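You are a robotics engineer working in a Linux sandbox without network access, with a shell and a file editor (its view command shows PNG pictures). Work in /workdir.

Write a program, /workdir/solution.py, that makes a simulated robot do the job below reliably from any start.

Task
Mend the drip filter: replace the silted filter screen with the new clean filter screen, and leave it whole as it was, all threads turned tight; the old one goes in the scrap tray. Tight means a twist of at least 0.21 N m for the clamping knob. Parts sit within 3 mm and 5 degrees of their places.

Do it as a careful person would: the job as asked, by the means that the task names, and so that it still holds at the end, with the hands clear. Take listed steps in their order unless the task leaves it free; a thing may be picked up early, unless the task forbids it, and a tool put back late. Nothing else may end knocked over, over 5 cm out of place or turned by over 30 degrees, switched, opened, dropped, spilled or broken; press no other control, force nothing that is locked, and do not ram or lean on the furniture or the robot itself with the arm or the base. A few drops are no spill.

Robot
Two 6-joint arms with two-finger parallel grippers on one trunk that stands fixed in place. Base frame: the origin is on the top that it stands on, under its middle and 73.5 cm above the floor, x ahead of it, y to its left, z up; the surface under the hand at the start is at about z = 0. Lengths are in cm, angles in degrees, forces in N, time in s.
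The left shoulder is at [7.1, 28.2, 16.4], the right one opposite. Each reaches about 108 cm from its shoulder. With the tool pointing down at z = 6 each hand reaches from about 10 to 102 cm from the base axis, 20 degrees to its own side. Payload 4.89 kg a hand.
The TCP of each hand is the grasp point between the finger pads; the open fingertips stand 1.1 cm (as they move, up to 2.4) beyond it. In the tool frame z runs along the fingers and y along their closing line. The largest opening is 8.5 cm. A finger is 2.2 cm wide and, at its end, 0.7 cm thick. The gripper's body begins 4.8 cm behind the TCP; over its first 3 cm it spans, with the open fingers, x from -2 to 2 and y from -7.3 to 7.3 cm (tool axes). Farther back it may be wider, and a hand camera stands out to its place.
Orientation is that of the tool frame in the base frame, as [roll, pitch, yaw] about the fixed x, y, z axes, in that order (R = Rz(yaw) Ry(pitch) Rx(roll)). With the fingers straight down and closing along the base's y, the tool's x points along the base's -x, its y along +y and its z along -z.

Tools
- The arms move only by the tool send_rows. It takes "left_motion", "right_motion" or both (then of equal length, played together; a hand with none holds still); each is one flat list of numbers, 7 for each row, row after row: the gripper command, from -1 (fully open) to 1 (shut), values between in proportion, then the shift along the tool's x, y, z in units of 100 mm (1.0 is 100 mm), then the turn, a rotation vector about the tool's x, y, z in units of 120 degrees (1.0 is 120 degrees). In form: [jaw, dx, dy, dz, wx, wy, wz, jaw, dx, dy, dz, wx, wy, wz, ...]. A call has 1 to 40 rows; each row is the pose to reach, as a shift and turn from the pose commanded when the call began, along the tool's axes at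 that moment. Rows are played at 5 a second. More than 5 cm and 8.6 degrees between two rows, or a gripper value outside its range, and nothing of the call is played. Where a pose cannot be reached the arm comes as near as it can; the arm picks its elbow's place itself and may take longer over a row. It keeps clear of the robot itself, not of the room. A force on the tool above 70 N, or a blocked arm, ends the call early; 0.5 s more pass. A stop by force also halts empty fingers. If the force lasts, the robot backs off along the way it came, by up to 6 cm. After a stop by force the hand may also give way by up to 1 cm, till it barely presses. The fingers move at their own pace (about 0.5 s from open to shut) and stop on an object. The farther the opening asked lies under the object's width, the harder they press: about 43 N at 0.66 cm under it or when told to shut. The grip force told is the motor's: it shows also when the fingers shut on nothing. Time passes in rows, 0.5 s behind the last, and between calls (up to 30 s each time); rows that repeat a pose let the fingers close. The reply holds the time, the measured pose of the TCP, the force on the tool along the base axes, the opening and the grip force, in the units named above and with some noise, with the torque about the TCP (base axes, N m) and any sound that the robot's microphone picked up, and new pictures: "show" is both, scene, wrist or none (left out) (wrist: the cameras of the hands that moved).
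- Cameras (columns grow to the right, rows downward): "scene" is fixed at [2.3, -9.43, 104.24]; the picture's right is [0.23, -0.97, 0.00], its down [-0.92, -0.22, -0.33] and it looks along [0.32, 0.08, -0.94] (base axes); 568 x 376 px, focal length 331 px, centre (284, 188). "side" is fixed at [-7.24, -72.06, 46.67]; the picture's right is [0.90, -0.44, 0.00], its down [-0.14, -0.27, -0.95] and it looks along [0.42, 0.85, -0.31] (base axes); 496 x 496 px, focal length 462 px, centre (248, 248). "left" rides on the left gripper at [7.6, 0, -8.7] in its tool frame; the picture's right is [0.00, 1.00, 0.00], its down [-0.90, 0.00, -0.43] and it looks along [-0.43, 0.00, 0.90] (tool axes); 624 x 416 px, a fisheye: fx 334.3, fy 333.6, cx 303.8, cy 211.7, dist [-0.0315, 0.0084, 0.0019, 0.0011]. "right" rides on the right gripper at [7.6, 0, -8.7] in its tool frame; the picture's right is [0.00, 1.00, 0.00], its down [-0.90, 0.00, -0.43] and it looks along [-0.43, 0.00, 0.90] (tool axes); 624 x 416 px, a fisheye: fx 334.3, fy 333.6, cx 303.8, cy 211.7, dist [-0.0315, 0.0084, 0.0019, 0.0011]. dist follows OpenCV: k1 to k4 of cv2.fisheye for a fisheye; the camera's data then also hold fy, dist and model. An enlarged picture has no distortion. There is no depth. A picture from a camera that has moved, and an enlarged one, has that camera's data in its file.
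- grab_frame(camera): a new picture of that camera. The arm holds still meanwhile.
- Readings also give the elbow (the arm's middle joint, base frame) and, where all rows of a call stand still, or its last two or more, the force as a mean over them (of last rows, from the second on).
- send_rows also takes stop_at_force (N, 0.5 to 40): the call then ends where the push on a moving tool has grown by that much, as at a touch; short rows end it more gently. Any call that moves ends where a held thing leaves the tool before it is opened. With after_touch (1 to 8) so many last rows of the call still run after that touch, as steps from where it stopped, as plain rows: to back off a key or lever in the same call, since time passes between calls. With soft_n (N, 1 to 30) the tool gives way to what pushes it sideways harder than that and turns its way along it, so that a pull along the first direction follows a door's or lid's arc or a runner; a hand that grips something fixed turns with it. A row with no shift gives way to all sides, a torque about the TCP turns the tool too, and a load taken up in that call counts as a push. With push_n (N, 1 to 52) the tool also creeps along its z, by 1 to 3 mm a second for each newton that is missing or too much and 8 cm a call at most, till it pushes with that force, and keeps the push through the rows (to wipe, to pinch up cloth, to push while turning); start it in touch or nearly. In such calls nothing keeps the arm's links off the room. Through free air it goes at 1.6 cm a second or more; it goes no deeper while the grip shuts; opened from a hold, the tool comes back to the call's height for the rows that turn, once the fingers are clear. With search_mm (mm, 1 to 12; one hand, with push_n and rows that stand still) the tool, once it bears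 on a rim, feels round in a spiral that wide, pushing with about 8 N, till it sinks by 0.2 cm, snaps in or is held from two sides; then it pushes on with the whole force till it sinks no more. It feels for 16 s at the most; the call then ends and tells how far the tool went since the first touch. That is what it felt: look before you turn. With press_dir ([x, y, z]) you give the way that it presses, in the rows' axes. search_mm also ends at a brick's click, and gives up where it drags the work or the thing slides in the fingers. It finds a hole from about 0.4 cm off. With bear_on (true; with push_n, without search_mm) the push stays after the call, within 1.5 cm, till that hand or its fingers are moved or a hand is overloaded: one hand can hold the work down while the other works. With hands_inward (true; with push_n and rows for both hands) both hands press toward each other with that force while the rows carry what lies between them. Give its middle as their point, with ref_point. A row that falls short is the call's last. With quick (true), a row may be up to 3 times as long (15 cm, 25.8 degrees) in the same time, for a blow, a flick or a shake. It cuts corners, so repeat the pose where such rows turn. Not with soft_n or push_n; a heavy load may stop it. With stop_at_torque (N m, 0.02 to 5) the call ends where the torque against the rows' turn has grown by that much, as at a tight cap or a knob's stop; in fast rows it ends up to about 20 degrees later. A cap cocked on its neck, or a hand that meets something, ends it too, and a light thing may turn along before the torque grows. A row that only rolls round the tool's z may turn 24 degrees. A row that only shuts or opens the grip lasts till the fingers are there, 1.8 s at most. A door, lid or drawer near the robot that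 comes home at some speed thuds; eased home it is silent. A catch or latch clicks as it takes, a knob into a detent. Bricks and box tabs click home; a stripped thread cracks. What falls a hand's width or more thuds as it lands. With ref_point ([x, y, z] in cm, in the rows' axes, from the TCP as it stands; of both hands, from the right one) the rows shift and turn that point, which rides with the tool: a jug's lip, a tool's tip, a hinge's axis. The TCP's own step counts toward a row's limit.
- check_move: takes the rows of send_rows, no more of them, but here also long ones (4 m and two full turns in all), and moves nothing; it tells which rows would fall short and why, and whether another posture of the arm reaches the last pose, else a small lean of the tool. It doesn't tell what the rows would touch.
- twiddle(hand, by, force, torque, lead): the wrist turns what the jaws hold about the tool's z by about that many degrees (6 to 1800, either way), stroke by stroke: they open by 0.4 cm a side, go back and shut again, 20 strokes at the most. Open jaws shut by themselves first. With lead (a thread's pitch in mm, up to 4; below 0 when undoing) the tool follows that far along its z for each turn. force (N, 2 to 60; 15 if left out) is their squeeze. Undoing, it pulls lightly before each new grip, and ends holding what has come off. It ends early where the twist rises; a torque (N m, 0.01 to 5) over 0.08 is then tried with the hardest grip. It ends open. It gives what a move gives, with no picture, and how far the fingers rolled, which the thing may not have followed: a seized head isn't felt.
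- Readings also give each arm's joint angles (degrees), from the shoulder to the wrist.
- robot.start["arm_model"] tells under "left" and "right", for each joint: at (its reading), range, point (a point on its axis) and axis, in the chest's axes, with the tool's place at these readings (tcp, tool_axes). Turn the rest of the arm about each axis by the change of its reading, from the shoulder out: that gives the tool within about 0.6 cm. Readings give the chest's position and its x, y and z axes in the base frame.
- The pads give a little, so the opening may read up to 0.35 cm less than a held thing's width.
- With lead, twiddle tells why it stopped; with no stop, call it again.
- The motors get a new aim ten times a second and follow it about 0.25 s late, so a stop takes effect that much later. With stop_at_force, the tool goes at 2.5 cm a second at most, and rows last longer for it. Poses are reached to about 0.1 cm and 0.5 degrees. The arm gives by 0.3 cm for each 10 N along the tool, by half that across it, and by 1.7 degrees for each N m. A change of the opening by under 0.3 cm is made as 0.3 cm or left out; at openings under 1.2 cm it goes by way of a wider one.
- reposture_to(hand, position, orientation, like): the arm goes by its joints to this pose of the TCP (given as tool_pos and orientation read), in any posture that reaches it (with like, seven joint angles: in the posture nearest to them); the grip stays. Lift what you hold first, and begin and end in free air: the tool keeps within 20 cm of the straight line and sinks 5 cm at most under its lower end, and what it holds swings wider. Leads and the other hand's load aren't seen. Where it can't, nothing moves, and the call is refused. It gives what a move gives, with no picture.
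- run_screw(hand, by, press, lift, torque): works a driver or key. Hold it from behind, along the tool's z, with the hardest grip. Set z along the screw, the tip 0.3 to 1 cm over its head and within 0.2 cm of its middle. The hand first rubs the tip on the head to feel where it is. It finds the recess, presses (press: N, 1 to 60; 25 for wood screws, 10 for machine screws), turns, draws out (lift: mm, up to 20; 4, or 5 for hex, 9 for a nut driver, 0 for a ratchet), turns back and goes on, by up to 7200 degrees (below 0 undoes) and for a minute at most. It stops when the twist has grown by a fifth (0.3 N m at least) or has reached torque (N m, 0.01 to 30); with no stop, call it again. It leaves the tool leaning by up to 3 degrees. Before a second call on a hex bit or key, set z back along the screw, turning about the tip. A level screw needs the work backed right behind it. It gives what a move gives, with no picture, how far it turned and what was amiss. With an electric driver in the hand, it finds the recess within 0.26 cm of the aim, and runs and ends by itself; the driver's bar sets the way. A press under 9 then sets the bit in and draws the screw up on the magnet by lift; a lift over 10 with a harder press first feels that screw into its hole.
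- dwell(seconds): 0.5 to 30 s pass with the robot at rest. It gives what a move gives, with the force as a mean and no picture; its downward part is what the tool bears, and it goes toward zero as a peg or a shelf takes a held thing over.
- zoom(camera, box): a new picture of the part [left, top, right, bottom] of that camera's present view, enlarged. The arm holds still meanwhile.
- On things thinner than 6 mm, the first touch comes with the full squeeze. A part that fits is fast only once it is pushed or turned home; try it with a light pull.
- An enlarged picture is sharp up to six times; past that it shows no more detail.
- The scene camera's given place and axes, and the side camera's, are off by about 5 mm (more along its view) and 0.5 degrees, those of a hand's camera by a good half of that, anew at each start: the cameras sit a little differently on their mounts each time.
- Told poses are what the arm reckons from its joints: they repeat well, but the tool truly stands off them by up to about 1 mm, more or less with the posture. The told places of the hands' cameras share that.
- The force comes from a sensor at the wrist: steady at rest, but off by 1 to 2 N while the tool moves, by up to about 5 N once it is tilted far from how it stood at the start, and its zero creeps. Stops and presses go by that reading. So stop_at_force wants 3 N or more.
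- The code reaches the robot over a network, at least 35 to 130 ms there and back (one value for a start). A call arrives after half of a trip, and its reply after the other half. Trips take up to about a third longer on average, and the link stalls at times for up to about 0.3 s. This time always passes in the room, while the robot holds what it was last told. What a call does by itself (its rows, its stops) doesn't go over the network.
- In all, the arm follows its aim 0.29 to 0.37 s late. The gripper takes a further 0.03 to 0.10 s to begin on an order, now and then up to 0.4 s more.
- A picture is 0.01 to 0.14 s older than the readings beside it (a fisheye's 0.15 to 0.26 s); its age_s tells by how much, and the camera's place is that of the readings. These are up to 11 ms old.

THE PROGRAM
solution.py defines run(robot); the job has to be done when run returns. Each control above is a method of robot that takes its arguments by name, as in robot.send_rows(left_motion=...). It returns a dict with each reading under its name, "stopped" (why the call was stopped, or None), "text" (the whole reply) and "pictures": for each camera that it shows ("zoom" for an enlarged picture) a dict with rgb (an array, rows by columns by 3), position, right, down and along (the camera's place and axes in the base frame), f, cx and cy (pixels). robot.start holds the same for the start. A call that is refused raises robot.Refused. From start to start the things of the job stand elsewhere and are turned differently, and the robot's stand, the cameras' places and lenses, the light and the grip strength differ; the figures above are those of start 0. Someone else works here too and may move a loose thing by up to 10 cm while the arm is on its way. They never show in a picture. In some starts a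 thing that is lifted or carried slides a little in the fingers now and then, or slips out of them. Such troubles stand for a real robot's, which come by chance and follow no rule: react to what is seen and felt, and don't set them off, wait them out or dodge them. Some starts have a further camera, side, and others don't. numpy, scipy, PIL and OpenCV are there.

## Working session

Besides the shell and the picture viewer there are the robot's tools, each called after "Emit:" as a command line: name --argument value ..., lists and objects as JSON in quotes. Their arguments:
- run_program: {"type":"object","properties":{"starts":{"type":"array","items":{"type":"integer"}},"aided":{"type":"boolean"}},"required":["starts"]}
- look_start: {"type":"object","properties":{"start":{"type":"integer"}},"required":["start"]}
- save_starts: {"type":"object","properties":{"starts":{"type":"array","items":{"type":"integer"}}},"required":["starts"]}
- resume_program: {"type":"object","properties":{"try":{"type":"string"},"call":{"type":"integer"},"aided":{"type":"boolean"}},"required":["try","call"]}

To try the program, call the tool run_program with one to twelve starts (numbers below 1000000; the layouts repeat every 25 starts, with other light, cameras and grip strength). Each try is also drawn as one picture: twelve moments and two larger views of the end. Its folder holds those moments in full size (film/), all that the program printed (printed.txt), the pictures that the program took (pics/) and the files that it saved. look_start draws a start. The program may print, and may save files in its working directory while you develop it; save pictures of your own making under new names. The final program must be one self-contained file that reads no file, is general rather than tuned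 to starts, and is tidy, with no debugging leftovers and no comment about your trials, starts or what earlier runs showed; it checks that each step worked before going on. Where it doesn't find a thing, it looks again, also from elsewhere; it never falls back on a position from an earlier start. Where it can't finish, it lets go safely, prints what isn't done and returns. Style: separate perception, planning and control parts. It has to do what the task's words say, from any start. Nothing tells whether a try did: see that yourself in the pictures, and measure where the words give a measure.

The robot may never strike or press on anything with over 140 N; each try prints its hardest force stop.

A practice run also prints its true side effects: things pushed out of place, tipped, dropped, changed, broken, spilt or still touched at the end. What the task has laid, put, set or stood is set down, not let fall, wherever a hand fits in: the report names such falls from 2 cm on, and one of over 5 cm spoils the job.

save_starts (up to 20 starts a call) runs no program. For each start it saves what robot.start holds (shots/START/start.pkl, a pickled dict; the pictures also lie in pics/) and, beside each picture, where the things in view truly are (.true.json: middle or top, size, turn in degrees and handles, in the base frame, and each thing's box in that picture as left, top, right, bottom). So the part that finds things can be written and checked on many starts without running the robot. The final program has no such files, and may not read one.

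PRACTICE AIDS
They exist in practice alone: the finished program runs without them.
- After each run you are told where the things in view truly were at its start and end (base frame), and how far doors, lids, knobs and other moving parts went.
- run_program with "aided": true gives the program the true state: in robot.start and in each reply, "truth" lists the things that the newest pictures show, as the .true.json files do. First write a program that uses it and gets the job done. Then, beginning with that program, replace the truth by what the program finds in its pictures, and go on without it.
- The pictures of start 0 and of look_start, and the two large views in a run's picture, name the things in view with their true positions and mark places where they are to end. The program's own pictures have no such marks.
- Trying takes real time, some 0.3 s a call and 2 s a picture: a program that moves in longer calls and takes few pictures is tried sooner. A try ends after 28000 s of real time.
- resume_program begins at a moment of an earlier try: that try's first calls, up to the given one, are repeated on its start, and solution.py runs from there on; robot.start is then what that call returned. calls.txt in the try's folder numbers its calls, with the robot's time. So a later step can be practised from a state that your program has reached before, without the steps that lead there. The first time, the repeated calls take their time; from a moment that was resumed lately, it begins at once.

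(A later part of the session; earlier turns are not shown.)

```bash
cd /workdir; cat runs/008_start0/log.txt | cut -c1-210
```

```text
at knob t 20.4 [39.11 14.49 19.3 ] e [ 0.01 -0.01  0.  ] [-0.1 -0.1 -0.1] w 4.64 g 0.0 F [0.1 0.2 0.4] M [-0.02 -0.01  0.  ] 
[21.6, -7.2, 0.0, 119.8, 112.7, 90.0, -154.5]
lobes t 21.7 [39.11 14.54 19.32] e [0.01 0.04 0.02] [ 0.  -0.1 -0.1] w 3.17 g 42.9 F [0.8 0.7 0.5] M [ 0.07  0.09 -0.03] 
15 t 24.9 [39.11 14.52 19.34] e [0.01 0.02 0.04] [ 0.1 -0.1  0.2] w 3.41 g 43.0 F [0.4 0.3 0.3] M [ 0.07  0.03 -0.05] 
30 t 28.1 [39.11 14.53 19.35] e [0.01 0.03 0.05] [ 0.2 -0.1  0.2] w 3.41 g 42.5 F [-0.9  1.   0.9] M [ 0.05 -0.07 -0.01] 
   truth clamping knob ([39.1, 14.5, 17.5], -86.0, 0)
grip t 32.1 [39.11 14.5  19.35] e [0.01 0.   0.05] [ 0.1 -0.1  0. ] w 3.17 g 41.8 F [0.3 2.4 0.5] M [-0.45  0.08  0.13] 
turned t 35.6 [39.09 14.48 19.46] e [-0.01 -0.02  0.06] [-0.2 -0.   0.2] w 3.17 g 42.4 F [ 0.1  0.4 -0.4] M [-0.02  0.03 -0.01] 
grip t 42.0 [39.13 14.52 19.44] e [0.03 0.02 0.04] [-0.2  0.1  0. ] w 3.37 g 42.6 F [-0.2  0.1  0.7] M [ 0.05 -0.01 -0.03] 
turned t 45.6 [39.08 14.48 19.58] e [-0.02 -0.02  0.07] [-0.1  0.   0.1] w 3.37 g 42.6 F [-0.4  0.1  0.1] M [ 0.03 -0.05 -0.02] 
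grip t 52.0 [39.11 14.51 19.49] e [ 0.01  0.01 -0.02] [ 0.1  0.2 -0. ] w 3.41 g 42.7 F [ 0.4  0.  -0.3] M [-0.16 -0.03 -0.01] 
turned t 55.4 [39.07 14.49 19.62] e [-0.03 -0.01  0.01] [-0.  -0.1  0. ] w 3.41 g 42.7 F [ 0.   0.6 -0.1] M [-0.04  0.01 -0.04] 
grip t 61.2 [39.09 14.52 19.59] e [-0.01  0.02 -0.02] [ 0.1  0.2 -0.1] w 3.17 g 42.6 F [0.  0.7 0.4] M [-0.02  0.01 -0.02] 
turned t 64.6 [39.09 14.51 19.7 ] e [-0.01  0.01 -0.02] [0.  0.1 0. ] w 3.17 g 42.5 F [0.1 0.3 0.1] M [ 0.01  0.05 -0.02] 
grip t 71.0 [39.1  14.55 19.69] e [ 0.    0.05 -0.03] [-0.1 -0.  -0.1] w 3.41 g 42.5 F [-0.3  0.2 -0.3] M [-0.01 -0.05  0.  ] 
turned t 74.5 [39.06 14.49 19.8 ] e [-0.04 -0.01 -0.02] [-0.2  0.2 -0.2] w 3.41 g 42.6 F [0.2 1.  0.2] M [-0.17  0.19  0.01] 
grip t 80.3 [39.1  14.51 19.79] e [ 0.    0.01 -0.03] [0.1 0.2 0.1] w 3.37 g 42.7 F [ 0.4  0.2 -0.2] M [ 0.03  0.05 -0.02] 
turned t 83.7 [39.08 14.47 19.9 ] e [-0.02 -0.03 -0.02] [-0.1 -0.2 -0.1] w 3.37 g 42.6 F [ 0.3  0.6 -0.2] M [ 0.   -0.01 -0.03] 
pull t 85.0 [39.08 14.47 19.9 ] e [0. 0. 0.] [0. 0. 0.] w 3.37 g 42.8 F [ 0.1  0.6 -0.4] M [-0.02  0.    0.01] stopped in row 4 (left hand): the force on the tool changed 
grip t 92.2 [39.21 14.53 19.92] e [ 0.11  0.03 -0.  ] [0.1 0.4 0.3] w 3.17 g 42.0 F [-0.1  0.3  0. ] M [-0.02 -0.03  0.01] 
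turned t 95.8 [39.12 14.41 20.03] e [ 0.02 -0.09  0.  ] [ 0.2 -0.1  0.4] w 3.17 g 42.9 F [ 2.1 -3.4 -0.4] M [ 0.02 -0.05 -0.01] 
pull t 97.0 [39.12 14.41 20.03] e [0. 0. 0.] [0. 0. 0.] w 3.17 g 42.7 F [ 0.   0.3 -0.1] M [-0.02 -0.03  0.04] stopped in row 3 (left hand): the force on the tool changed 
grip t 104.0 [39.1  14.53 20.06] e [0.   0.03 0.03] [-0.1  0.3 -0.5] w 3.41 g 43.0 F [ 0.6 -3.1  0.4] M [-0.07  0.    0.  ] 
turned t 107.5 [39.08 14.53 20.15] e [-0.02  0.03  0.02] [-0.1  0.3 -0.5] w 3.41 g 42.6 F [ 0.6 -3.3  0. ] M [-0.09  0.    0.01] 
pull t 109.2 [39.05 14.63 20.65] e [-0.05  0.13  0.02] [-0.1  0.3 -0.6] w 3.41 g 42.3 F [ 0.1  0.  -0.5] M [ 0.    0.   -0.01] 
   truth clamping knob ([39.0, 14.7, 18.8], 154.0, 0)
inhand knob t 113.1 [39.15 14.64 23.99] e [ 0.05  0.14 -0.01] [-0.1  0.  -0.2] w 3.41 g 42.8 F [ 0.   0.2 -0.4] M [ 0.   -0.02  0.02] 
   truth clamping knob ([39.2, 14.6, 22.2], 30.0, 0)
   truth filter head ([39.1, 14.5, 9.4], -86.0, 0)
put t 119.3 [44.08 33.02  3.53] e [0. 0. 0.] [0. 0. 0.] w 3.41 g 42.9 F [0.2 0.1 0.9] M [-0.02  0.    0.  ] stopped in row 5 (left hand): the force on the tool changed 
housing t 129.0 [39.01 14.55 14.67] e [-0.09  0.05  0.07] [-0.1 -0.1  0. ] w 5.57 g 42.4 F [ 0.   0.3 -0.1] M [-0.01  0.    0.  ] 
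inhand housing t 131.5 [39.02 14.62 27.52] e [0. 0. 0.] [0. 0. 0.] w 0.0 g 31.1 F [ 0.1  0.6 -0.3] M [-0.07  0.04  0.  ] stopped in row 10 (left hand): the held thing left the tool;
   truth filter housing ([39.0, 14.5, 13.3], -90.0, 8)
   truth filter head ([39.1, 14.5, 9.4], -86.0, 0)
put t 138.9 [43.07 45.01  8.31] e [0.07 0.01 0.01] [-0.1  0.1 -0.1] w 0.0 g 31.4 F [0.3 0.2 0.3] M [0.   0.03 0.01] 
cone t 149.5 [39.3  14.89 20.99] e [ 0.01 -0.12  1.  ] [-0.9 -0.1 -0.1] w 0.0 g 34.5 F [-2.  -4.5 20.7] M [-0.23  0.23 -0.01] 
inhand cone t 150.8 [39.06 14.56 22.15] e [-0.04  0.06  0.15] [-0.3 -0.1 -0.1] w 0.0 g 34.8 F [ 0.4  0.4 -0.4] M [-0.04  0.05 -0.02] 
   truth pressure cone None
   truth filter head ([39.1, 14.5, 9.4], -86.0, 0)
put t 157.9 [30.98 37.97  3.3 ] e [0. 0. 0.] [0. 0. 0.] w 0.0 g 34.8 F [0.4 0.3 0.9] M [-0.04 -0.02  0.01] stopped in row 6 (left hand): the force on the tool changed 
silted t 166.3 [39.31 15.   19.44] e [0.05 0.57 2.54] [ 1.6 -0.5  0.1] w 2.75 g 29.3 F [ -1.3 -13.6   8.4] M [-0.38  0.02  0.02] 
inhand silted t 167.4 [39.23 15.29 22.74] e [0. 0. 0.] [0. 0. 0.] w 0.44 g 33.0 F [ 0.   0.3 -0.7] M [-0.04  0.01  0.01] stopped in row 3 (left hand): the held thing left the tool; 
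   truth silted filter screen None
   truth filter head ([39.2, 15.6, 9.4], -86.0, 0)
put t 174.9 [33.3  -7.75  8.06] e [ 0.   -0.05  0.06] [0.  0.1 0.1] w 0.0 g 34.0 F [-0.2  0.2  0.3] M [-0.03 -0.02  0.01] 
   truth silted filter screen None
   truth clean filter screen ([20.0, -6.9, 4.9], 162.0, 0)
pick screen t 185.5 [19.99 -6.94  8.48] e [-0.01 -0.04  0.08] [-0.2  0.   0.1] w 3.61 g 42.5 F [0.2 0.7 3. ] M [-0.1   0.04  0.02] 
   truth filter head ([39.2, 15.6, 9.4], -86.0, 0)
inhand screen2 t 191.2 [39.15 14.45 26.12] e [ 0.05 -0.05  0.12] [-0.2  0.   0.1] w 3.52 g 41.0 F [0.2 0.  2.5] M [-0.06 -0.01  0.  ] 
   truth clean filter screen ([39.2, 14.7, 22.7], 168.0, 6)
enter t 192.3 [39.15 14.44 26.11] e [0. 0. 0.] [0. 0. 0.] w 3.52 g 41.0 F [0.2 0.  1.1] M [-0.05 -0.01  0.  ] stopped in row 2 (left hand): the force on the tool changed 
search t 209.6 [38.9  14.5  25.83] e [0. 0. 0.] [0. 0. 0.] w 3.52 g 40.2 F [ 0.8 -1.5  6.2] M [-0.14 -0.15 -0.01] 
clock: 209.6 | left_tool_pos: [38.9, 14.5, 25.83] | left_orientation: [175.4, 0.9, 179.7] | left_contact_force: [0.8, -1.5, 6.2] | left_mean force: [-0.21, -0.12, 5.5] | left_moment: [-0.14, -0.15, -0.01] | lef
seat 13.90 t 210.7 [38.86 14.58 25.22] e [0. 0. 0.] [0. 0. 0.] w 3.52 g 39.6 F [0.3 0.5 1.1] M [-0.07  0.01  0.01] stopped in row 3 (left hand): the force on the tool changed 
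   truth clean filter screen ([39.2, 15.3, 21.4], -174.0, 5)
   truth pressure cone None
pick cone t 222.3 [31.1  38.01  3.42] e [0.1  0.01 0.02] [0. 0. 0.] w 0.0 g 34.6 F [-0.2  0.7 -0.1] M [-0.08 -0.03  0.02] 
   truth filter head ([39.2, 15.6, 9.4], -86.0, 0)
inhand cone2 t 227.8 [39.13 14.46 21.  ] e [ 0.03 -0.04  0.  ] [-0.  -0.1 -0. ] w 0.0 g 34.2 F [0.2 0.6 0.2] M [-0.08  0.01  0.  ] 
   truth pressure cone ([39.2, 15.6, 15.2], -90.0, 0)
enter t 229.7 [39.15 14.42 19.99] e [0. 0. 0.] [0. 0. 0.] w 0.0 g 34.6 F [-0.3  0.3 -0.1] M [-0.1  -0.01  0.  ] stopped in row 7 (left hand): the force on the tool changed 
seat 16.90 t 230.8 [39.17 14.41 19.85] e [0. 0. 0.] [0. 0. 0.] w 0.0 g 34.5 F [0.1 0.1 0. ] M [-0.09 -0.03  0.  ] stopped in row 3 (left hand): the force on the tool changed 
   truth pressure cone ([39.2, 15.7, 15.2], -91.0, 0)
   truth filter housing ([39.3, 16.0, 12.2], -75.0, 5)
pick housing t 243.0 [39.58 16.25 14.18] e [-0.01  0.05  0.07] [1.4 0.1 0. ] w 0.0 g 32.8 F [-0.1  0.6  0.2] M [-0.08 -0.03  0.02] 
inhand housing2 t 247.0 [39.12 14.26 27.02] e [ 0.02 -0.24  0.02] [ 1.4 -0.   0. ] w 0.0 g 33.4 F [ 0.3  0.2 -0.2] M [ 0.    0.03 -0.01] 
   truth filter housing ([38.2, 8.4, 11.6], -71.0, 0)
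over t 251.8 [39.1  14.45 17.03] e [ 0.   -0.05  0.03] [1.4 0.1 0. ] w 0.0 g 33.0 F [-0.1  0.5  0.4] M [-0.05 -0.01  0.  ] 
seat 14.6 t 254.4 [39.07 14.56 14.07] e [-0.03  0.06 -0.03] [1.5 0.1 0. ] w 0.0 g 32.9 F [0.1 0.1 0.5] M [0.   0.   0.02] 
   truth filter housing ([38.3, 6.5, 11.6], -71.0, 0)
   truth clamping knob ([43.5, 26.2, 1.7], 30.0, 0)
pick knob t 266.1 [43.51 26.6   3.82] e [0.01 0.4  0.37] [ 1.5 -0.2 -0.1] w 3.37 g 42.7 F [-0.1  0.7  0.5] M [-0.09 -0.04 -0.01] 
   truth filter head ([38.3, 6.6, 9.4], -86.0, 0)
inhand knob2 t 270.7 [39.09 14.42 21.11] e [-0.01 -0.08  0.06] [ 1.5 -0.2 -0.1] w 3.37 g 42.4 F [0.1 0.4 0. ] M [-0.03  0.    0.  ] 
   truth clamping knob ([39.1, 14.4, 18.8], 32.0, 1)
enter t 272.9 [39.11 14.44 19.24] e [ 0.01 -0.06 -0.01] [ 1.5 -0.2 -0.1] w 3.37 g 42.5 F [0.1 0.3 0.1] M [-0.05  0.01  0.  ] 
on thread t 278.0 [39.13 14.42 18.39] e [ 0.03 -0.08  0.04] [ 1.3  0.  -0.2] w 3.37 g 42.2 F [-0.5  0.6  0.2] M [-0.09 -0.07  0.01] 
turned t 282.6 [39.09 14.44 18.17] e [-0.01 -0.06  0.02] [ 1.7  0.1 -0.2] w 3.37 g 42.6 F [0.  0.3 0. ] M [-0.04  0.    0.02] 
   truth clamping knob ([39.2, 14.5, 15.9], -128.0, 3)
turned t 292.5 [39.1  14.44 18.09] e [-0.   -0.06  0.05] [ 1.6  0.  -0.3] w 0.0 g 34.8 F [-0.1  0.2  0.1] M [-0.01 -0.03  0.  ] 
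   truth clamping knob ([45.9, 16.0, 1.7], 26.0, 180)
turned t 302.2 [39.11 14.45 17.97] e [ 0.   -0.05  0.03] [ 1.6 -0.3 -0.2] w 0.0 g 31.6 F [ 0.1  0.6 -0.1] M [-0.06 -0.01  0.01] 
turned t 312.1 [39.1  14.45 17.84] e [-0.01 -0.04  0.01] [ 1.5  0.  -0.3] w 0.0 g 28.4 F [-0.1  0.5 -0.2] M [-0.06 -0.03  0.01] 
turned t 322.0 [39.08 14.46 17.79] e [-0.03 -0.03  0.06] [ 1.6 -0.3 -0.4] w 0.0 g 26.7 F [-0.1  0.   0.1] M [ 0.01 -0.02  0.01] 
turned t 331.7 [39.06 14.46 17.67] e [-0.05 -0.03  0.04] [ 1.7 -0.2 -0.2] w 0.0 g 28.1 F [ 0.2 -0.2  0.1] M [0.01 0.03 0.02] 
   truth clamping knob ([45.9, 16.0, 1.7], 26.0, 180)
turned t 341.5 [39.12 14.48 17.58] e [ 0.   -0.01  0.06] [ 1.5 -0.1  0. ] w 0.0 g 34.2 F [ 0.1  0.1 -0.1] M [0.01 0.01 0.02] 
turned t 351.3 [39.11 14.5  17.51] e [-0.01  0.01  0.09] [ 1.5  0.  -0.2] w 0.0 g 33.8 F [-0.3  0.  -0.2] M [ 0.01 -0.05  0.  ] 
turned t 360.9 [39.06 14.5  17.35] e [-0.06  0.01  0.04] [ 1.5 -0.1 -0.3] w 0.0 g 34.5 F [-0.1  0.5 -0.3] M [-0.06 -0.01  0.  ] 
turned t 370.9 [39.11 14.51 17.3 ] e [-0.01  0.03  0.09] [1.6 0.1 0.1] w 0.0 g 31.2 F [0.3 0.2 0.2] M [-0.01  0.02 -0.01] 
regrip t 380.3 [39.17 14.66 17.27] e [0.05 0.18 0.06] [  2.2  -0.4 -44.9] w 0.0 g 34.5 F [ 0.  -0.2  0.5] M [0.04 0.   0.  ] 
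tight t 381.6 [39.17 14.65 17.26] e [0.05 0.17 0.05] [  2.5  -0.3 -44.9] w 0.0 g 34.2 F [-0.2  0.1 -0.2] M [ 0.   -0.04  0.01] 
tight t 382.8 [39.16 14.65 17.26] e [0.04 0.17 0.05] [  2.4  -0.4 -44.9] w 0.0 g 34.4 F [-0.1  0.2  0.3] M [-0.02 -0.02  0.02] 
tight t 384.1 [39.16 14.65 17.25] e [0.04 0.17 0.04] [  2.3  -0.4 -44.8] w 0.0 g 34.8 F [-0.5  0.2  0. ] M [-0.02 -0.09  0.01] 
tight t 385.3 [39.16 14.65 17.25] e [0.04 0.17 0.04] [  2.2  -0.5 -45.1] w 0.0 g 34.2 F [-0.3  0.3  0. ] M [-0.02 -0.04 -0.01] 
tight t 386.6 [39.16 14.64 17.24] e [0.04 0.16 0.03] [  2.5  -0.2 -44.9] w 0.0 g 34.1 F [-0.1  0.   0. ] M [ 0.   -0.01  0.03] 
tight t 387.9 [39.16 14.64 17.24] e [0.04 0.16 0.03] [  2.4  -0.4 -44.9] w 0.0 g 35.1 F [ 0.3  0.3 -0.1] M [-0.03  0.05  0.02] 
tight t 389.1 [39.17 14.66 17.22] e [0.05 0.18 0.01] [  2.1  -0.  -44.8] w 0.0 g 34.4 F [-0.1  0.4 -0.2] M [-0.03  0.01  0.02] 
tight t 390.4 [39.16 14.66 17.31] e [0.04 0.18 0.1 ] [  2.1  -0.1 -44.8] w 0.0 g 34.5 F [ 0.1 -0.2  0.4] M [0.05 0.01 0.02] 
tight t 391.6 [39.16 14.66 17.3 ] e [0.04 0.18 0.09] [  2.   -0.2 -44.8] w 0.0 g 34.0 F [ 0.   0.3 -0.3] M [-0.04  0.01  0.01] 
tight t 392.9 [39.16 14.66 17.3 ] e [0.04 0.18 0.09] [  1.9  -0.2 -44.7] w 0.0 g 34.1 F [-0.4  0.1  0. ] M [-0.01 -0.06  0.01] 
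tight t 394.2 [39.15 14.66 17.29] e [0.03 0.18 0.08] [  2.2  -0.  -45.1] w 0.0 g 34.6 F [-0.3  0.5 -0.3] M [-0.04 -0.04  0.02] 
tight t 395.4 [39.15 14.66 17.29] e [0.03 0.18 0.08] [  2.1  -0.1 -44.8] w 0.0 g 34.9 F [-0.1  0.1 -0.4] M [ 0.01 -0.02  0.02] 
tight t 396.7 [39.15 14.66 17.28] e [0.03 0.18 0.07] [  2.   -0.2 -44.9] w 0.0 g 34.6 F [0.1 0.4 0.2] M [-0.06  0.01  0.02] 
tight t 397.9 [39.15 14.66 17.28] e [0.03 0.18 0.07] [  1.9  -0.2 -45.1] w 0.0 g 34.0 F [-0.3  0.2 -0.2] M [-0.03 -0.03  0.01] 
    [('filter head', [38.3, 6.6, 9.4], -86.0, 0), ('clamping knob', [45.9, 16.0, 1.7], 26.0, 180)]
```

```bash
cd /workdir; cat > cl.sh <<'E'
sed -E 's/\(left hand\): //; s/stopped in row ([0-9]+) the force on the tool changed/STOP\1/; s/ +/ /g; s/\[ /[/g; s/ \]/]/g' "$@"
E
bash cl.sh runs/008_start18/log.txt | sed -n '/^inhand knob /,$p' | grep -v "filter head (" | cut -c1-150; for s in 2 5 7 13; do echo == $s; bash cl.sh runs/008_start$s/log.txt | grep -E "left the|^pull|^pick|^enter|^seat|^search|^over|^housing|^cone|^silted" | sed -E 's/ e \[[^]]*\] \[[^]]*\]//; s/ M \[[^]]*\]//' | cut -c1-130; done
```

```text
inhand knob t 111.7 [36.8 5.68 23.97] e [0. 0.08 -0.03] [0. 0. 0.3] w 3.36 g 40.7 F [-0.3 -0.4 -0.4] M [0.05 -0.04 0.] 
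 truth clamping knob ([36.9, 5.7, 22.2], 31.0, 0)
put t 118.4 [44.05 33.1 3.51] e [0. 0. 0.] [0. 0. 0.] w 3.36 g 40.3 F [-0.3 -0.1 1.] M [0.02 -0.04 0.02] STOP5 
housing t 128.3 [36.6 5.63 14.57] e [-0.2 0.03 -0.03] [0. -0.1 -0.6] w 5.59 g 40.7 F [-0.5 0.5 -0.3] M [-0.04 -0.05 0.03] 
inhand housing t 130.9 [36.55 5.65 27.48] e [-0.25 0.05 -0.02] [0.1 -0.1 -0.6] w 5.59 g 40.4 F [-0.7 0. -1.2] M [0. -0.06 0.] 
 truth filter housing ([36.7, 5.6, 24.4], -99.0, 0)
put t 138.4 [43.07 45.01 9.09] e [0. 0. 0.] [0. 0. 0.] w 5.57 g 39.9 F [-0.2 0.7 0.6] M [-0.09 -0.06 0.03] STOP6 
cone t 147.9 [36.98 5.56 16.96] e [0.18 -0.04 0.06] [0.1 -0.1 0.1] w 3.29 g 40.6 F [-0.5 0.6 0.] M [-0.1 -0.06 0.02] 
inhand cone t 149.5 [36.99 5.54 22.02] e [0.19 -0.06 0.02] [0.1 -0.1 0.1] w 3.29 g 41.1 F [-0.7 0.1 -0.2] M [-0.01 -0.06 -0.01] 
 truth pressure cone ([36.8, 5.6, 20.3], -98.0, 0)
put t 156.8 [31.03 37.9 3.44] e [0. 0. 0.] [0. 0. 0.] w 3.29 g 41.1 F [0. -0.2 1.] M [0.02 -0.02 0.01] STOP5 
silted t 166.4 [36.98 5.67 13.99] e [0.18 0.07 0.09] [0. 0. 0.1] w 3.48 g 40.4 F [-0.1 0.4 0.2] M [-0.06 0. 0.03] 
inhand silted t 169.1 [36.96 5.68 27.06] e [0.16 0.08 0.06] [0. 0. 0.1] w 3.48 g 40.1 F [0. 0.2 -0.1] M [-0.03 -0.01 0.01] 
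 truth silted filter screen ([36.7, 5.7, 23.5], -98.0, 0)
put t 176.3 [41.14 -24.32 8.91] e [0. 0. 0.] [0. 0. 0.] w 3.48 g 40.2 F [-0.1 0.1 0.7] M [-0.03 0.01 0.03] STOP6 
 truth silted filter screen ([40.9, -24.3, 5.3], -98.0, 0)
 truth clean filter screen ([24.1, -18.2, 4.9], 93.0, 0)
pick screen t 186.3 [24.08 -18.29 8.44] e [-0.02 -0.09 0.04] [0. 0. 0.] w 3.31 g 40.7 F [-0.7 0.7 2.4] M [-0.04 -0.05 0.04] 
inhand screen2 t 191.8 [36.63 5.67 25.91] e [-0.17 0.07 -0.09] [-0.1 0. -0.] w 3.31 g 40.5 F [-1. -0.1 -0.7] M [0. -0.14 0.] 
 truth clean filter screen ([36.7, 5.7, 22.4], 91.0, 0)
enter t 193.9 [36.68 5.67 24.14] e [-0.12 0.07 -0.06] [-0.1 0. -0.] w 3.31 g 40.2 F [-0.6 0.3 0.2] M [-0.05 -0.07 0.03] 
seat 13.90 t 199.1 [36.73 5.63 13.94] e [0. 0. 0.] [0. 0. 0.] w 3.31 g 40.4 F [-0.1 -0.4 0.4] M [0.03 0. 0.01] STOP22
 truth clean filter screen ([36.8, 5.6, 10.4], 90.0, 0)
 truth pressure cone ([30.8, 37.9, 1.7], -98.0, 0)
pick cone t 211.8 [30.57 37.8 3.38] e [-0.23 -0.1 -0.02] [-0. -0.1 -0.] w 3.29 g 40.5 F [-0.4 0. 0.4] M [0.01 -0.05 0.01] 
inhand cone2 t 217.4 [36.75 5.58 20.95] e [-0.05 -0.02 -0.05] [0. 0. 0.1] w 3.17 g 37.1 F [-0.1 0.1 -0.4] M [-0.01 0. 0.02] 
 truth pressure cone ([37.0, 5.6, 19.3], -92.0, 0)
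enter t 219.0 [36.72 5.61 20.27] e [0. 0. 0.] [0. 0. 0.] w 3.17 g 37.5 F [-0.6 0.2 0.] M [-0.03 0. 0.02] STOP5 
search t 225.9 [36.54 5.6 16.87] e [0. 0. 0.] [0. 0. 0.] w 3.17 g 36.5 F [-0.1 0.6 0.9] M [-0.11 -0.02 0.03] stopped in row 3 it sank and bears again,
clock: 225.9 | left_tool_pos: [36.54, 5.6, 16.87] | left_orientation: [-179.9, 0.2, 179.8] | left_contact_force: [-0.1, 0.6, 0.9] | left_mean force: [
seat 16.90 t 227.0 [36.55 5.6 16.87] e [0. 0. 0.] [0. 0. 0.] w 3.17 g 36.6 F [-0.1 0.2 0.7] M [-0.05 -0.01 0.03] STOP1 
 truth pressure cone ([36.8, 5.6, 15.2], -91.0, 0)
 truth filter housing ([36.3, 42.1, 6.1], -95.0, 0)
pick housing t 238.4 [36.28 42.12 9.14] e [-0.02 0.02 0.04] [-0. -0.1 0.] w 5.57 g 40.3 F [0. 0.2 -0.1] M [-0.03 0.03 0.01] 
inhand housing2 t 244.2 [36.78 5.6 26.99] e [-0.02 0. -0.01] [0. 0. 0.1] w 5.57 g 40.6 F [-0.4 -0.2 -0.5] M [0.03 -0.03 0.02] 
 truth filter housing ([36.8, 5.6, 23.9], -95.0, 0)
over t 249.0 [36.83 5.56 17.07] e [0.03 -0.04 0.07] [-0. -0.1 0.] w 5.57 g 40.0 F [-0.4 0.7 -0.2] M [-0.1 -0.03 0.04] 
seat 14.6 t 251.7 [36.79 5.57 14.64] e [0. 0. 0.] [0. 0. 0.] w 5.57 g 40.5 F [0. 0.6 0.5] M [-0.09 -0.03 0.03] STOP10
 truth filter housing ([36.8, 5.6, 11.6], -95.0, 0)
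 truth clamping knob ([44.1, 33.1, 1.7], 31.0, 0)
pick knob t 263.5 [44.07 33.16 3.44] e [-0.03 0.06 -0.01] [0. 0. 0.] w 3.41 g 40.2 F [-0.1 0.2 0.2] M [-0.04 0. 0.01] 
inhand knob2 t 268.8 [36.78 5.64 21.03] e [-0.02 0.04 -0.02] [0. 0. 0.] w 3.41 g 40.0 F [-0.3 0.7 -0.4] M [-0.08 -0.04 0.02] 
 truth clamping knob ([36.8, 5.6, 19.3], 31.0, 2)
enter t 270.6 [36.75 5.61 19.99] e [0. 0. 0.] [0. 0. 0.] w 3.36 g 39.7 F [-0.4 0.8 1.5] M [-0.12 0.04 0.01] STOP6 
on thread t 275.0 [36.79 5.58 20.] e [0. 0. 0.] [0. 0. 0.] w 3.36 g 39.5 F [0.1 -0.2 0.1] M [0. 0.06 0.03] STOP5 
turned t 279.5 [36.82 5.58 19.92] e [0.03 0. 0.12] [0.1 0.1 -0.] w 3.36 g 39.5 F [-0.9 0.6 3.1] M [-0.09 0.01 0.06] 
 truth clamping knob ([36.8, 5.6, 18.1], -140.0, 0)
turned t 289.6 [36.79 5.61 19.74] e [-0. 0.03 0.05] [0.1 0.2 0.4] w 3.17 g 39.6 F [-0.1 -0.2 0.1] M [0.02 0.02 0.04] 
 truth clamping knob ([36.8, 5.6, 18.0], -83.0, 0)
turned t 299.7 [36.78 5.6 19.62] e [-0.01 0.02 0.03] [0.1 0.2 0.1] w 3.41 g 40.7 F [-0.4 0.3 0.1] M [-0.04 -0.03 0.04] 
turned t 310.4 [36.78 5.6 19.52] e [-0.01 0.02 0.04] [0.2 0.2 0.4] w 3.36 g 41.3 F [-1.4 -0.3 0.2] M [0.15 -0.09 0.04] 
turned t 320.4 [36.78 5.59 19.43] e [-0.01 0.01 0.05] [0.1 0.2 0.3] w 3.17 g 39.9 F [-1. -0.2 0.4] M [-0.01 -0.13 0.04] 
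turned t 331.2 [36.78 5.6 19.31] e [-0.01 0.02 0.03] [0.1 0.2 0.4] w 3.41 g 40.7 F [-0.9 0.2 0.3] M [-0.05 -0.12 0.04] 
 truth clamping knob ([36.8, 5.6, 17.6], 157.0, 0)
turned t 341.3 [36.81 5.59 19.19] e [0.02 0.01 0.02] [0.2 0.2 0.3] w 3.36 g 40.1 F [0.3 0.7 1.] M [-0.06 0.04 0.05] 
turned t 348.7 [36.79 5.59 19.17] e [0. 0. 0.] [0. 0. 0.] w 3.17 g 40.7 F [-0.7 1.5 0.8] M [-0.22 0.2 -0.18] stopped in row 6 the torque grew by the a
clock: 348.7 | left_tool_pos: [36.79, 5.59, 19.17] | left_orientation: [-179.8, -0.1, -125.0] | left_contact_force: [-0.7, 1.5, 0.8] | left_moment: [-
regrip t 352.3 [36.79 5.59 19.17] e [0. 0. 0.] [0.2 -0.1 0.9] w 3.41 g 40.3 F [-0.9 -0.7 -0.2] M [-0.11 -0.04 -0.02] 
tight t 353.6 [36.79 5.59 19.17] e [0. 0. 0.] [-0.1 -0.2 0.9] w 3.36 g 39.4 F [-1.3 -1. -0.1] M [0.11 -0.19 0.09] 
tight t 354.8 [36.79 5.59 19.18] e [0. 0. 0.01] [-0.1 -0.2 1.] w 3.29 g 37.0 F [-1. -0.1 0.4] M [-0.17 0. 0.] 
tight t 356.1 [36.79 5.59 19.18] e [0. 0. 0.01] [-0.1 -0.1 1.1] w 3.19 g 33.5 F [-0.2 -1.2 0.] M [0.18 -0.15 -0.02] 
tight t 357.3 [36.79 5.59 19.18] e [0. 0. 0.01] [-0.1 -0.1 1.4] w 3.17 g 33.0 F [-0.8 -0.6 0.3] M [0.05 -0.17 0.2] 
tight t 358.6 [36.79 5.59 19.18] e [0. 0. 0.01] [-0.1 -0.1 1.4] w 3.17 g 33.0 F [-1.7 0.1 0.2] M [0.02 -0.27 0.23] 
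tight t 359.9 [36.79 5.59 19.18] e [0. 0. 0.01] [-0.1 -0.1 1.6] w 3.17 g 32.6 F [-1.3 0.7 2.] M [-0.12 0.28 0.43] 
 [('filter head', [36.8, 5.6, 9.4], -99.0, 0), ('clamping knob', [36.8, 5.6, 17.5], 132.0, 0)]
== 2
pull t 87.3 [28.37 11.9 19.91] w 3.39 g 34.2 F [-0.6 -0.5 -0.3] STOP4 
pull t 99.4 [28.27 11.93 20.03] w 3.16 g 34.0 F [0. 0. 0.] STOP3 
pull t 112.0 [28.3 11.93 20.6] w 3.36 g 33.8 F [0.2 0. -0.6] 
housing t 133.3 [28.22 11.98 14.56] w 5.6 g 33.7 F [0.3 -0.1 0.2] 
cone t 153.5 [28.21 11.9 16.86] w 3.31 g 33.9 F [0.4 -0.3 0.2] 
silted t 171.3 [28.25 11.92 13.84] w 3.51 g 33.7 F [0.3 -0.2 1.1] 
pick screen t 192.6 [28.69 -15.12 8.45] w 3.51 g 33.4 F [0.4 -0.1 0.4] 
enter t 200.1 [28.35 11.89 25.3] w 3.51 g 33.8 F [-0.2 0. -0.3] STOP5 
search t 212.8 [28.33 11.88 17.23] w 3.51 g 33.2 F [-3.2 0.8 0.6] 
seat 13.90 t 215.2 [28.33 11.92 14.] w 3.51 g 33.5 F [0.3 -0.1 1.2] STOP8 
pick cone t 228.1 [31.09 37.87 3.5] w 3.31 g 33.3 F [0.2 -0.2 0.6] 
enter t 235.8 [28.33 11.93 19.2] w 3.31 g 33.2 F [0.3 -0.1 0.6] 
seat 16.90 t 237.8 [28.37 11.94 16.99] w 3.31 g 33.9 F [0.1 -0.2 1.5] STOP6 
pick housing t 250.0 [43.24 44.87 9.17] w 5.6 g 33.8 F [0. -0.6 0.7] 
over t 260.6 [28.27 11.85 17.02] w 5.6 g 34.1 F [0.5 -0.5 0.3] 
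seat 14.6 t 263.3 [28.31 11.83 14.71] w 5.6 g 33.6 F [0.4 -0.4 1.] STOP10
pick knob t 274.9 [43.91 33.01 3.42] w 3.36 g 33.9 F [0.5 -0.4 1.] 
enter t 282.0 [28.3 11.92 19.99] w 3.36 g 33.6 F [0.2 -0.6 1.3] STOP6 
== 5
pull t 87.2 [34.21 11.93 19.94] w 3.4 g 34.3 F [-0.5 0.1 0.8] STOP4 
pull t 99.8 [34.22 11.95 20.04] w 3.16 g 33.3 F [-1.1 -3.7 0.3] STOP3 
pull t 112.4 [34.15 12.1 20.61] w 3.36 g 33.5 F [0.6 -0.2 0.6] 
housing t 133.8 [34.19 12.03 14.58] w 5.52 g 33.7 F [-0.8 0.8 3.5] 
cone t 154.4 [34.08 11.97 16.92] w 3.4 g 33.6 F [0.1 -0.1 0.4] 
silted t 172.2 [34.12 12.01 13.91] w 3.6 g 33.6 F [0.1 0.3 0.] 
pick screen t 192.9 [18.93 -15.76 14.42] w 0.0 g 27.2 F [-0.6 -0.5 0.2] 
enter t 201.1 [34.3 12.04 30.23] w 0.0 g 27.6 F [-0.3 0.3 0.] 
seat 13.90 t 206.2 [34.33 12.02 20.37] w 0.0 g 27.4 F [0. -0.7 1.7] STOP22
pick cone t 218.2 [31. 38.01 3.41] w 3.4 g 34.0 F [0.1 -0.1 -0.1] 
enter t 226.0 [34.16 11.98 19.15] w 3.4 g 33.4 F [-0.4 -0.3 0.] 
seat 16.90 t 227.9 [34.19 11.98 16.38] w 3.4 g 34.2 F [0. 0.1 0.6] 
pick housing t 239.4 [43.02 45.07 9.13] w 5.52 g 33.6 F [0. -0.1 0.8] 
over t 250.2 [34.19 11.98 17.02] w 5.52 g 33.7 F [-0.1 -0.3 -0.2] 
seat 14.6 t 252.9 [34.2 11.99 14.63] w 5.52 g 33.2 F [0.1 0.5 1.] STOP10
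pick knob t 264.2 [44.13 33.2 3.48] w 3.36 g 33.7 F [-0.1 -0.2 0.5] 
enter t 271.4 [34.21 12.03 20.03] w 3.36 g 33.4 F [0.1 0.2 1.4] STOP6 
== 7
pull t 93.2 [31.8 8.29 19.92] w 3.17 g 35.3 F [-1.5 -9.1 -1.9] STOP4 
pull t 106.3 [31.82 8.45 20.08] w 3.35 g 35.9 F [-2.1 -4.1 -0.6] STOP3 
pull t 120.1 [31.9 8.63 20.48] w 3.38 g 36.4 F [-0.2 1.8 4.3] STOP5 
pull t 132.5 [31.77 8.49 20.57] w 3.17 g 36.1 F [0.3 0.4 0.] 
housing t 155.0 [31.81 8.49 14.71] w 5.62 g 35.5 F [-0.3 0. 0.8] 
cone t 176.0 [31.66 8.45 16.95] w 3.28 g 35.3 F [-0.5 1.1 1.1] 
silted t 195.1 [31.75 8.46 13.94] w 3.49 g 35.7 F [-0.1 -0.1 0.6] 
pick screen t 215.9 [18.98 -13.38 8.51] w 3.31 g 36.0 F [-0.3 0.1 0.5] 
enter t 223.4 [31.93 8.42 25.37] w 3.31 g 35.7 F [-1.3 0.6 0.8] STOP5 
search t 233.0 [31.72 8.52 17.93] w 3.31 g 36.2 F [-2.5 0.4 1.4] 
seat 13.90 t 235.8 [31.72 8.51 13.98] w 3.31 g 36.4 F [-1.7 0.2 1.6] STOP10
pick cone t 249.4 [31.13 38.15 3.4] w 3.28 g 36.1 F [-0.2 0.4 0.7] 
enter t 257.4 [31.81 8.45 19.22] w 3.28 g 35.9 F [0. 0.7 1.] 
seat 16.90 t 258.7 [31.81 8.48 18.65] w 3.28 g 35.7 F [0. 0.1 -0.1] STOP3 
pick housing t 271.5 [43. 44.95 9.25] w 5.62 g 35.2 F [-0.7 0. 0.7] 
over t 282.5 [31.82 8.36 17.01] w 5.62 g 35.3 F [-0.1 0. 0.] 
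seat 14.6 t 284.1 [31.8 8.38 16.34] w 5.62 g 36.0 F [-0.8 0.2 0.8] STOP5 
search t 288.9 [31.72 8.53 14.73] w 5.62 g 35.9 F [-0.2 0.3 1.3] stopped in row 3 it sank and bears again, or is
pick knob t 301.0 [44.01 33.16 3.45] w 3.17 g 36.2 F [-0.6 0.1 -0.3] 
enter t 308.2 [31.8 8.43 20.4] w 3.17 g 36.0 F [0.5 -0.2 1.6] STOP5 
== 13
pull t 85.0 [38.36 8.56 19.96] w 3.17 g 32.7 F [-0.7 0.4 -0.7] STOP4 
pull t 97.1 [38.41 8.48 20.03] w 3.35 g 32.1 F [-0.9 0.3 -0.9] STOP4 
pull t 109.8 [38.39 8.44 20.61] w 3.41 g 31.7 F [-0.9 0.1 -1.2] 
housing t 131.3 [38.28 8.6 14.53] w 5.59 g 31.8 F [-0.3 -0.3 0.] 
cone t 151.8 [38.47 8.42 16.8] w 3.35 g 31.7 F [-0.8 -0.5 0.] 
silted t 170.1 [38.54 8.47 13.8] w 3.56 g 31.7 F [-1.1 0.2 1.1] 
pick screen t 191.8 [21.04 -6.65 8.52] w 3.56 g 32.5 F [-0.9 -0.5 -0.1] 
enter t 199.7 [38.29 8.46 24.3] w 3.56 g 32.0 F [-0.6 0.1 0.1] 
seat 13.90 t 204.9 [38.31 8.48 14.03] w 3.56 g 31.6 F [-0.6 0.2 0.8] STOP22
pick cone t 218.0 [30.98 38.07 3.41] w 0.0 g 26.1 F [-0.9 -0.1 0.] 
enter t 225.6 [38.35 8.54 20.34] w 0.0 g 26.1 F [-0.4 0. 1.3] STOP5 
search t 242.9 [38.17 8.75 20.33] w 0.0 g 25.9 F [-3.2 -1.7 5.7] 
seat 16.90 t 243.9 [38.17 8.76 20.34] w 0.0 g 25.7 F [-1.1 0.1 1.4] STOP2 
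pick housing t 256.2 [43.51 45.18 9.29] w 5.59 g 32.1 F [-0.5 0.1 0.3] 
over t 267.1 [38.49 8.57 17.03] w 5.59 g 31.6 F [-0.7 -0.2 -0.5] 
seat 14.6 t 268.9 [38.54 8.57 15.94] w 5.59 g 31.4 F [0.2 -0.5 -1.3] STOP6 
search t 272.7 [38.61 8.56 14.83] w 5.59 g 31.9 F [-0.6 0.2 0.1] stopped in row 3 it sank and bears again, or is
pick knob t 284.8 [44.01 33. 3.42] w 3.41 g 32.1 F [-0.8 -0.4 0.8] 
enter t 292.2 [38.38 8.51 19.96] w 3.41 g 31.6 F [-0.4 0.2 0.4] STOP6 
```

```bash
cd /workdir; bash cl.sh runs/008_start5/log.txt | grep -B3 -A1 "^pick screen" | cut -c1-200; bash cl.sh runs/008_start13/log.txt | grep -B2 -A3 "^pick cone"| cut -c1-170;  bash cl.sh runs/008_start7/log.txt | sed -n '/^pick cone/,/^on thread/p' | cut -c1-150; bash cl.sh runs/008_start7/log.txt | sed -n '1,32p' | sed -E 's/ t [0-9.]+//' | cut -c1-130;  grep -h "left the" runs/008_start0/log.txt | cut -c120-; for s in 2 5 13; do bash cl.sh runs/008_start$s/log.txt | grep -E "^tight|^regrip|torque grew" | grep -v ^clock| sed -E 's/.* w /w /; s/F \[[^]]*\]//' | tr '\n' ';'; echo; done
```

```text
put t 182.4 [42.04 -22.3 8.84] e [0. 0. 0.] [0. 0. 0.] w 3.6 g 33.2 F [-0.3 0.4 0.8] M [-0.07 -0.05 0.02] STOP6 
 truth silted filter screen ([42.1, -22.2, 5.3], -64.0, 0)
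 truth clean filter screen ([18.9, -15.8, 4.9], -33.0, 0)
pick screen t 192.9 [18.93 -15.76 14.42] e [0.03 0.04 6.02] [0. 0. 0.] w 0.0 g 27.2 F [-0.6 -0.5 0.2] M [0.08 -0.08 0.04] 
 truth filter head ([34.2, 12.0, 9.4], -64.0, 0)
 truth clean filter screen ([38.4, 8.5, 10.4], 153.0, 0)
 truth pressure cone ([30.9, 38.0, 1.7], -148.0, 0)
pick cone t 218.0 [30.98 38.07 3.41] e [0.08 0.07 0.01] [0. 0. 0.] w 0.0 g 26.1 F [-0.9 -0.1 0.] M [0.02 -0.14 0.03] 
 truth filter head ([38.4, 8.5, 9.4], -149.0, 0)
inhand cone2 t 223.9 [38.31 8.54 21.03] e [-0.09 0.04 0.03] [0. -0.1 -0.] w 0.0 g 26.3 F [-0.1 -0.1 -0.3] M [0.04 -0.01 0.01] 
 truth pressure cone ([35.8, 35.6, 1.7], -149.0, 0)
pick cone t 249.4 [31.13 38.15 3.4] e [0.23 0.05 -0.] [0. -0.4 0.] w 3.28 g 36.1 F [-0.2 0.4 0.7] M [-0.06 -0.03 0.] 
 truth filter head ([31.6, 8.6, 9.4], -125.0, 0)
inhand cone2 t 255.2 [31.81 8.45 21.03] e [0.01 0.05 0.03] [-0.1 -0.4 -0.] w 3.28 g 35.5 F [0. 0.2 -0.1] M [-0.04 0. -0.02] 
 truth pressure cone ([31.6, 8.5, 19.3], -127.0, 0)
enter t 257.4 [31.81 8.45 19.22] e [0.01 0.05 0.02] [-0.1 -0.4 -0.] w 3.28 g 35.9 F [0. 0.7 1.] M [-0.04 0. 0.] 
seat 16.90 t 258.7 [31.81 8.48 18.65] e [0. 0. 0.] [0. 0. 0.] w 3.28 g 35.7 F [0. 0.1 -0.1] M [0.02 0. 0.] STOP3 
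 truth pressure cone ([31.6, 8.6, 15.2], -132.0, 0)
 truth filter housing ([42.9, 45.1, 6.1], -125.0, 0)
pick housing t 271.5 [43. 44.95 9.25] e [0.1 -0.15 0.15] [0.1 -0.1 -0.1] w 5.62 g 35.2 F [-0.7 0. 0.7] M [0.01 -0.12 0.01] 
inhand housing2 t 277.7 [31.78 8.37 27.03] e [-0.02 -0.03 0.03] [0. 0. 0.] w 5.62 g 35.2 F [0.1 0.5 -0.2] M [-0.08 0. 0.01] 
 truth filter housing ([31.7, 8.4, 23.8], -125.0, 0)
over t 282.5 [31.82 8.36 17.01] e [0.02 -0.04 0.01] [0.1 0. -0.1] w 5.62 g 35.3 F [-0.1 0. 0.] M [0. -0.04 -0.01] 
seat 14.6 t 284.1 [31.8 8.38 16.34] e [0. 0. 0.] [0. 0. 0.] w 5.62 g 36.0 F [-0.8 0.2 0.8] M [0.04 -0.04 -0.02] STOP5 
search t 288.9 [31.72 8.53 14.73] e [0. 0. 0.] [0. 0. 0.] w 5.62 g 35.9 F [-0.2 0.3 1.3] M [-0.02 -0.02 0.] stopped in row 3 it sank and bears again, 
clock: 288.9 | left_tool_pos: [31.72, 8.53, 14.73] | left_orientation: [-179.9, 1.3, -179.7] | left_contact_force: [-0.2, 0.3, 1.3] | left_mean force:
 truth filter housing ([31.7, 8.5, 11.6], -125.0, 0)
 truth clamping knob ([44.0, 33.2, 1.7], -90.0, 0)
pick knob t 301.0 [44.01 33.16 3.45] e [0.01 -0.04 0.] [0. -0.1 -0.] w 3.17 g 36.2 F [-0.6 0.1 -0.3] M [0.01 -0.08 0.01] 
 truth filter head ([31.6, 8.6, 9.4], -125.0, 0)
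inhand knob2 t 306.6 [31.79 8.4 21.01] e [-0.01 0. -0.04] [-0.1 -0.1 -0.] w 3.17 g 35.9 F [0. 0.2 -0.6] M [-0.01 -0.01 0.] 
 truth clamping knob ([31.9, 8.4, 19.3], -90.0, 2)
enter t 308.2 [31.8 8.43 20.4] e [0. 0. 0.] [0. 0. 0.] w 3.17 g 36.0 F [0.5 -0.2 1.6] M [-0.02 0.03 0.] STOP5 
on thread t 312.9 [31.79 8.44 20.44] e [0. 0. 0.] [0. 0. 0.] w 3.17 g 36.4 F [-0.1 0.1 1.3] M [-0.04 -0.07 0.] STOP5 
at knob [31.76 8.4 19.32] e [-0.04 0. 0.02] [0. 0.1 0.1] w 4.64 g 0.1 F [-0.4 -0.2 0.4] M [0.01 -0.08 0.] 
[34.1, -8.2, 0.0, 120.6, 112.3, 90.0, -119.8]
lobes [31.78 8.35 19.37] e [-0.02 -0.05 0.07] [-0.1 0.2 0.] w 3.38 g 35.6 F [0.8 -6. 0.2] M [0.05 -0.12 -0.01] 
15 [31.88 8.39 19.35] e [0.08 -0.01 0.05] [0. 0.1 -0.1] w 3.38 g 35.4 F [2.3 -2. 2.6] M [0.07 -0.03 0.02] 
30 [31.85 8.43 19.36] e [0.05 0.03 0.06] [-0. 0.1 -0.] w 3.17 g 36.2 F [0.8 0.6 1.2] M [-0.22 0.16 0.11] 
 truth clamping knob ([31.8, 8.4, 17.5], -124.0, 0)
grip [31.81 8.34 19.38] e [0.01 -0.06 0.08] [-0. 0.1 -0.2] w 3.35 g 36.2 F [3.4 -2.7 2.2] M [0.12 0.15 -0.02] 
turned [31.81 8.36 19.46] e [0.01 -0.04 0.06] [-0.3 0.1 -4.4] w 3.35 g 36.3 F [-3.3 -11. 1.7] M [0.08 -0.22 -0.05] 
grip [31.98 8.47 19.44] e [0.18 0.07 0.04] [-0.4 0.1 -4.1] w 3.38 g 35.9 F [2.9 -5.8 -0.8] M [-0.01 0.02 0.01] 
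turned [31.83 8.34 19.55] e [0.03 -0.06 0.04] [-0.6 -0.3 -4.] w 3.38 g 36.3 F [-3.4 -8.5 -0.5] M [-0.01 -0.34 -0.02] 
grip [31.93 8.53 19.51] e [0.13 0.13 0.] [-0.4 0.1 -4.2] w 3.17 g 35.9 F [0.7 -2.3 0.8] M [-0.06 -0.02 -0.01] 
turned [31.86 8.35 19.67] e [0.06 -0.05 0.06] [-0.4 -0.1 -4.] w 3.17 g 36.2 F [-2.4 -10.9 0.2] M [0.18 -0.09 -0.03] 
grip [31.93 8.55 19.62] e [0.13 0.15 0.01] [-0.4 0.2 -4.3] w 3.35 g 35.8 F [2. -2.6 0.8] M [-0.07 0.09 0.01] 
turned [31.84 8.32 19.76] e [0.04 -0.08 0.04] [-0.5 -0.1 -4.2] w 3.35 g 36.2 F [-3.6 -11.6 1.5] M [0.09 -0.26 -0.01] 
grip [31.93 8.52 19.75] e [0.13 0.12 0.03] [-0.3 0.1 -4.1] w 3.38 g 36.1 F [2.6 -2.5 0.8] M [0.12 0.08 0.] 
turned [31.79 8.29 19.88] e [-0.01 -0.11 0.06] [-0.6 0.1 -4.1] w 3.38 g 35.9 F [-3.9 -11.6 1.5] M [-0.02 -0.22 0.] 
grip [31.89 8.59 19.81] e [0.09 0.19 -0.01] [-0.2 0.1 -4.1] w 3.2 g 35.9 F [1.1 -2.1 0.9] M [-0.03 0.03 0.] 
turned [31.86 8.31 19.95] e [0.06 -0.09 0.03] [-0.5 0.1 -4.] w 3.2 g 36.0 F [-2.2 -12.2 1.4] M [0.11 0.01 0.02] 
pull [31.8 8.29 19.92] e [0. 0. 0.] [0. 0. 0.] w 3.17 g 35.3 F [-1.5 -9.1 -1.9] M [0.19 -0.05 0.] STOP4 
grip [31.86 8.76 20.] e [0.06 0.36 0.08] [0.4 0.2 -0.5] w 3.35 g 36.1 F [-1.1 2.3 0.4] M [0.07 -0.02 -0.03] 
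turned [31.84 8.45 20.08] e [0.04 0.05 0.05] [0.3 0. -0.5] w 3.35 g 36.0 F [-1.9 -9.1 -1.2] M [0.02 -0.05 0.] 
pull [31.82 8.45 20.08] e [0. 0. 0.] [0. 0. 0.] w 3.35 g 35.9 F [-2.1 -4.1 -0.6] M [0.06 -0.07 -0.01] STOP3 
grip [31.82 8.78 20.04] e [0.02 0.38 0.01] [0. 0.2 -0.2] w 3.38 g 35.7 F [-1.1 7.3 0.8] M [-0.22 0.05 0.] 
turned [31.86 8.44 20.18] e [0.06 0.04 0.05] [-0.7 0.4 -0.5] w 3.38 g 35.2 F [-0.6 -9.1 0.2] M [-0.14 -0.03 0.] 
pull [31.9 8.63 20.48] e [0. 0. 0.] [0. 0. 0.] w 3.38 g 36.4 F [-0.2 1.8 4.3] M [-0.1 -0.01 -0.03] STOP5 
grip [31.75 8.54 19.94] e [-0.05 0.14 -0.19] [0.7 0.1 0.2] w 3.17 g 35.9 F [-1. 5.5 0.3] M [0.03 0.04 -0.02] 
turned [31.78 8.5 20.01] e [-0.02 0.1 -0.23] [-0. 0.1 -0.2] w 3.17 g 35.5 F [-1.5 -1.7 -0.3] M [0.04 -0.03 0.] 
pull [31.77 8.49 20.57] e [-0.03 0.09 -0.17] [0.1 0.1 -0.2] w 3.17 g 36.1 F [0.3 0.4 0.] M [-0.06 0.04 -0.03] 
 truth clamping knob ([31.7, 8.6, 18.9], 51.0, 0)
inhand knob [31.79 8.37 23.79] e [-0.01 -0.03 -0.21] [0.1 -0.2 0.4] w 3.17 g 35.7 F [0.4 -0.3 -0.3] M [0.02 0.05 -0.01] 
 truth clamping knob ([32.0, 8.4, 22.1], -90.0, 0)
 truth filter head ([31.6, 8.6, 9.4], -125.0, 0)
] stopped in row 10 (left hand): the held thing left the tool;
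] stopped in row 3 (left hand): the held thing left the tool; 
w 3.16 g 33.4  M [-0.16 0.36 -0.14] stopped in row 5 the torque grew by the amount ;w 3.39 g 33.8  M [0.14 0.1 0.01] ;w 3.39 g 33.1  M [0.24 -0.03 0.01] ;w 3.36 g 32.8  M [-0.08 0.22 0.23] ;w 3.31 g 30.7  M [-0.03 0.12 0.01] ;w 3.25 g 28.6  M [-0.02 0.15 -0.06] ;w 3.16 g 27.4  M [0.11 -0.02 0.15] ;w 3.16 g 28.0  M [0.17 -0.15 0.26] ;w 3.16 g 27.0  M [-0.11 -0.06 0.37] ;
w 3.16 g 28.2  M [-0.08 -0.09 -0.41] stopped in row 6 the torque grew by the amount ;w 3.4 g 33.5  M [0.26 -0.13 -0.08] ;w 3.36 g 32.2  M [-0.16 0.1 0.14] ;w 3.28 g 30.1  M [-0.1 0.02 0.02] ;w 3.21 g 27.7  M [-0.11 0.2 0.23] ;w 3.16 g 33.7  M [-0.07 0.15 0.47] ;
w 3.25 g 31.4  M [0.07 -0.02 -0.08] stopped in row 6 the torque grew by the amount ;w 3.41 g 32.1  M [0.02 -0.15 0.01] ;w 3.41 g 32.0  M [0.03 -0.19 0.08] ;w 3.41 g 31.5  M [0.15 -0.17 0.14] ;w 3.41 g 31.9  M [0.12 -0.21 0.23] ;w 3.41 g 31.6  M [0.02 -0.15 0.14] ;w 3.41 g 32.5  M [-0.02 0.24 0.21] ;w 3.35 g 32.0  M [-0.08 0.14 0.08] ;w 3.28 g 32.2  M [0.01 0.18 -0.02] ;w 3.2 g 31.4  M [0.07 -0.48 0.15] ;w 3.17 g 31.3  M [0.05 0.31 0.31] ;w 3.17 g 31.8  M [0.04 -0.03 0.49] ;
```

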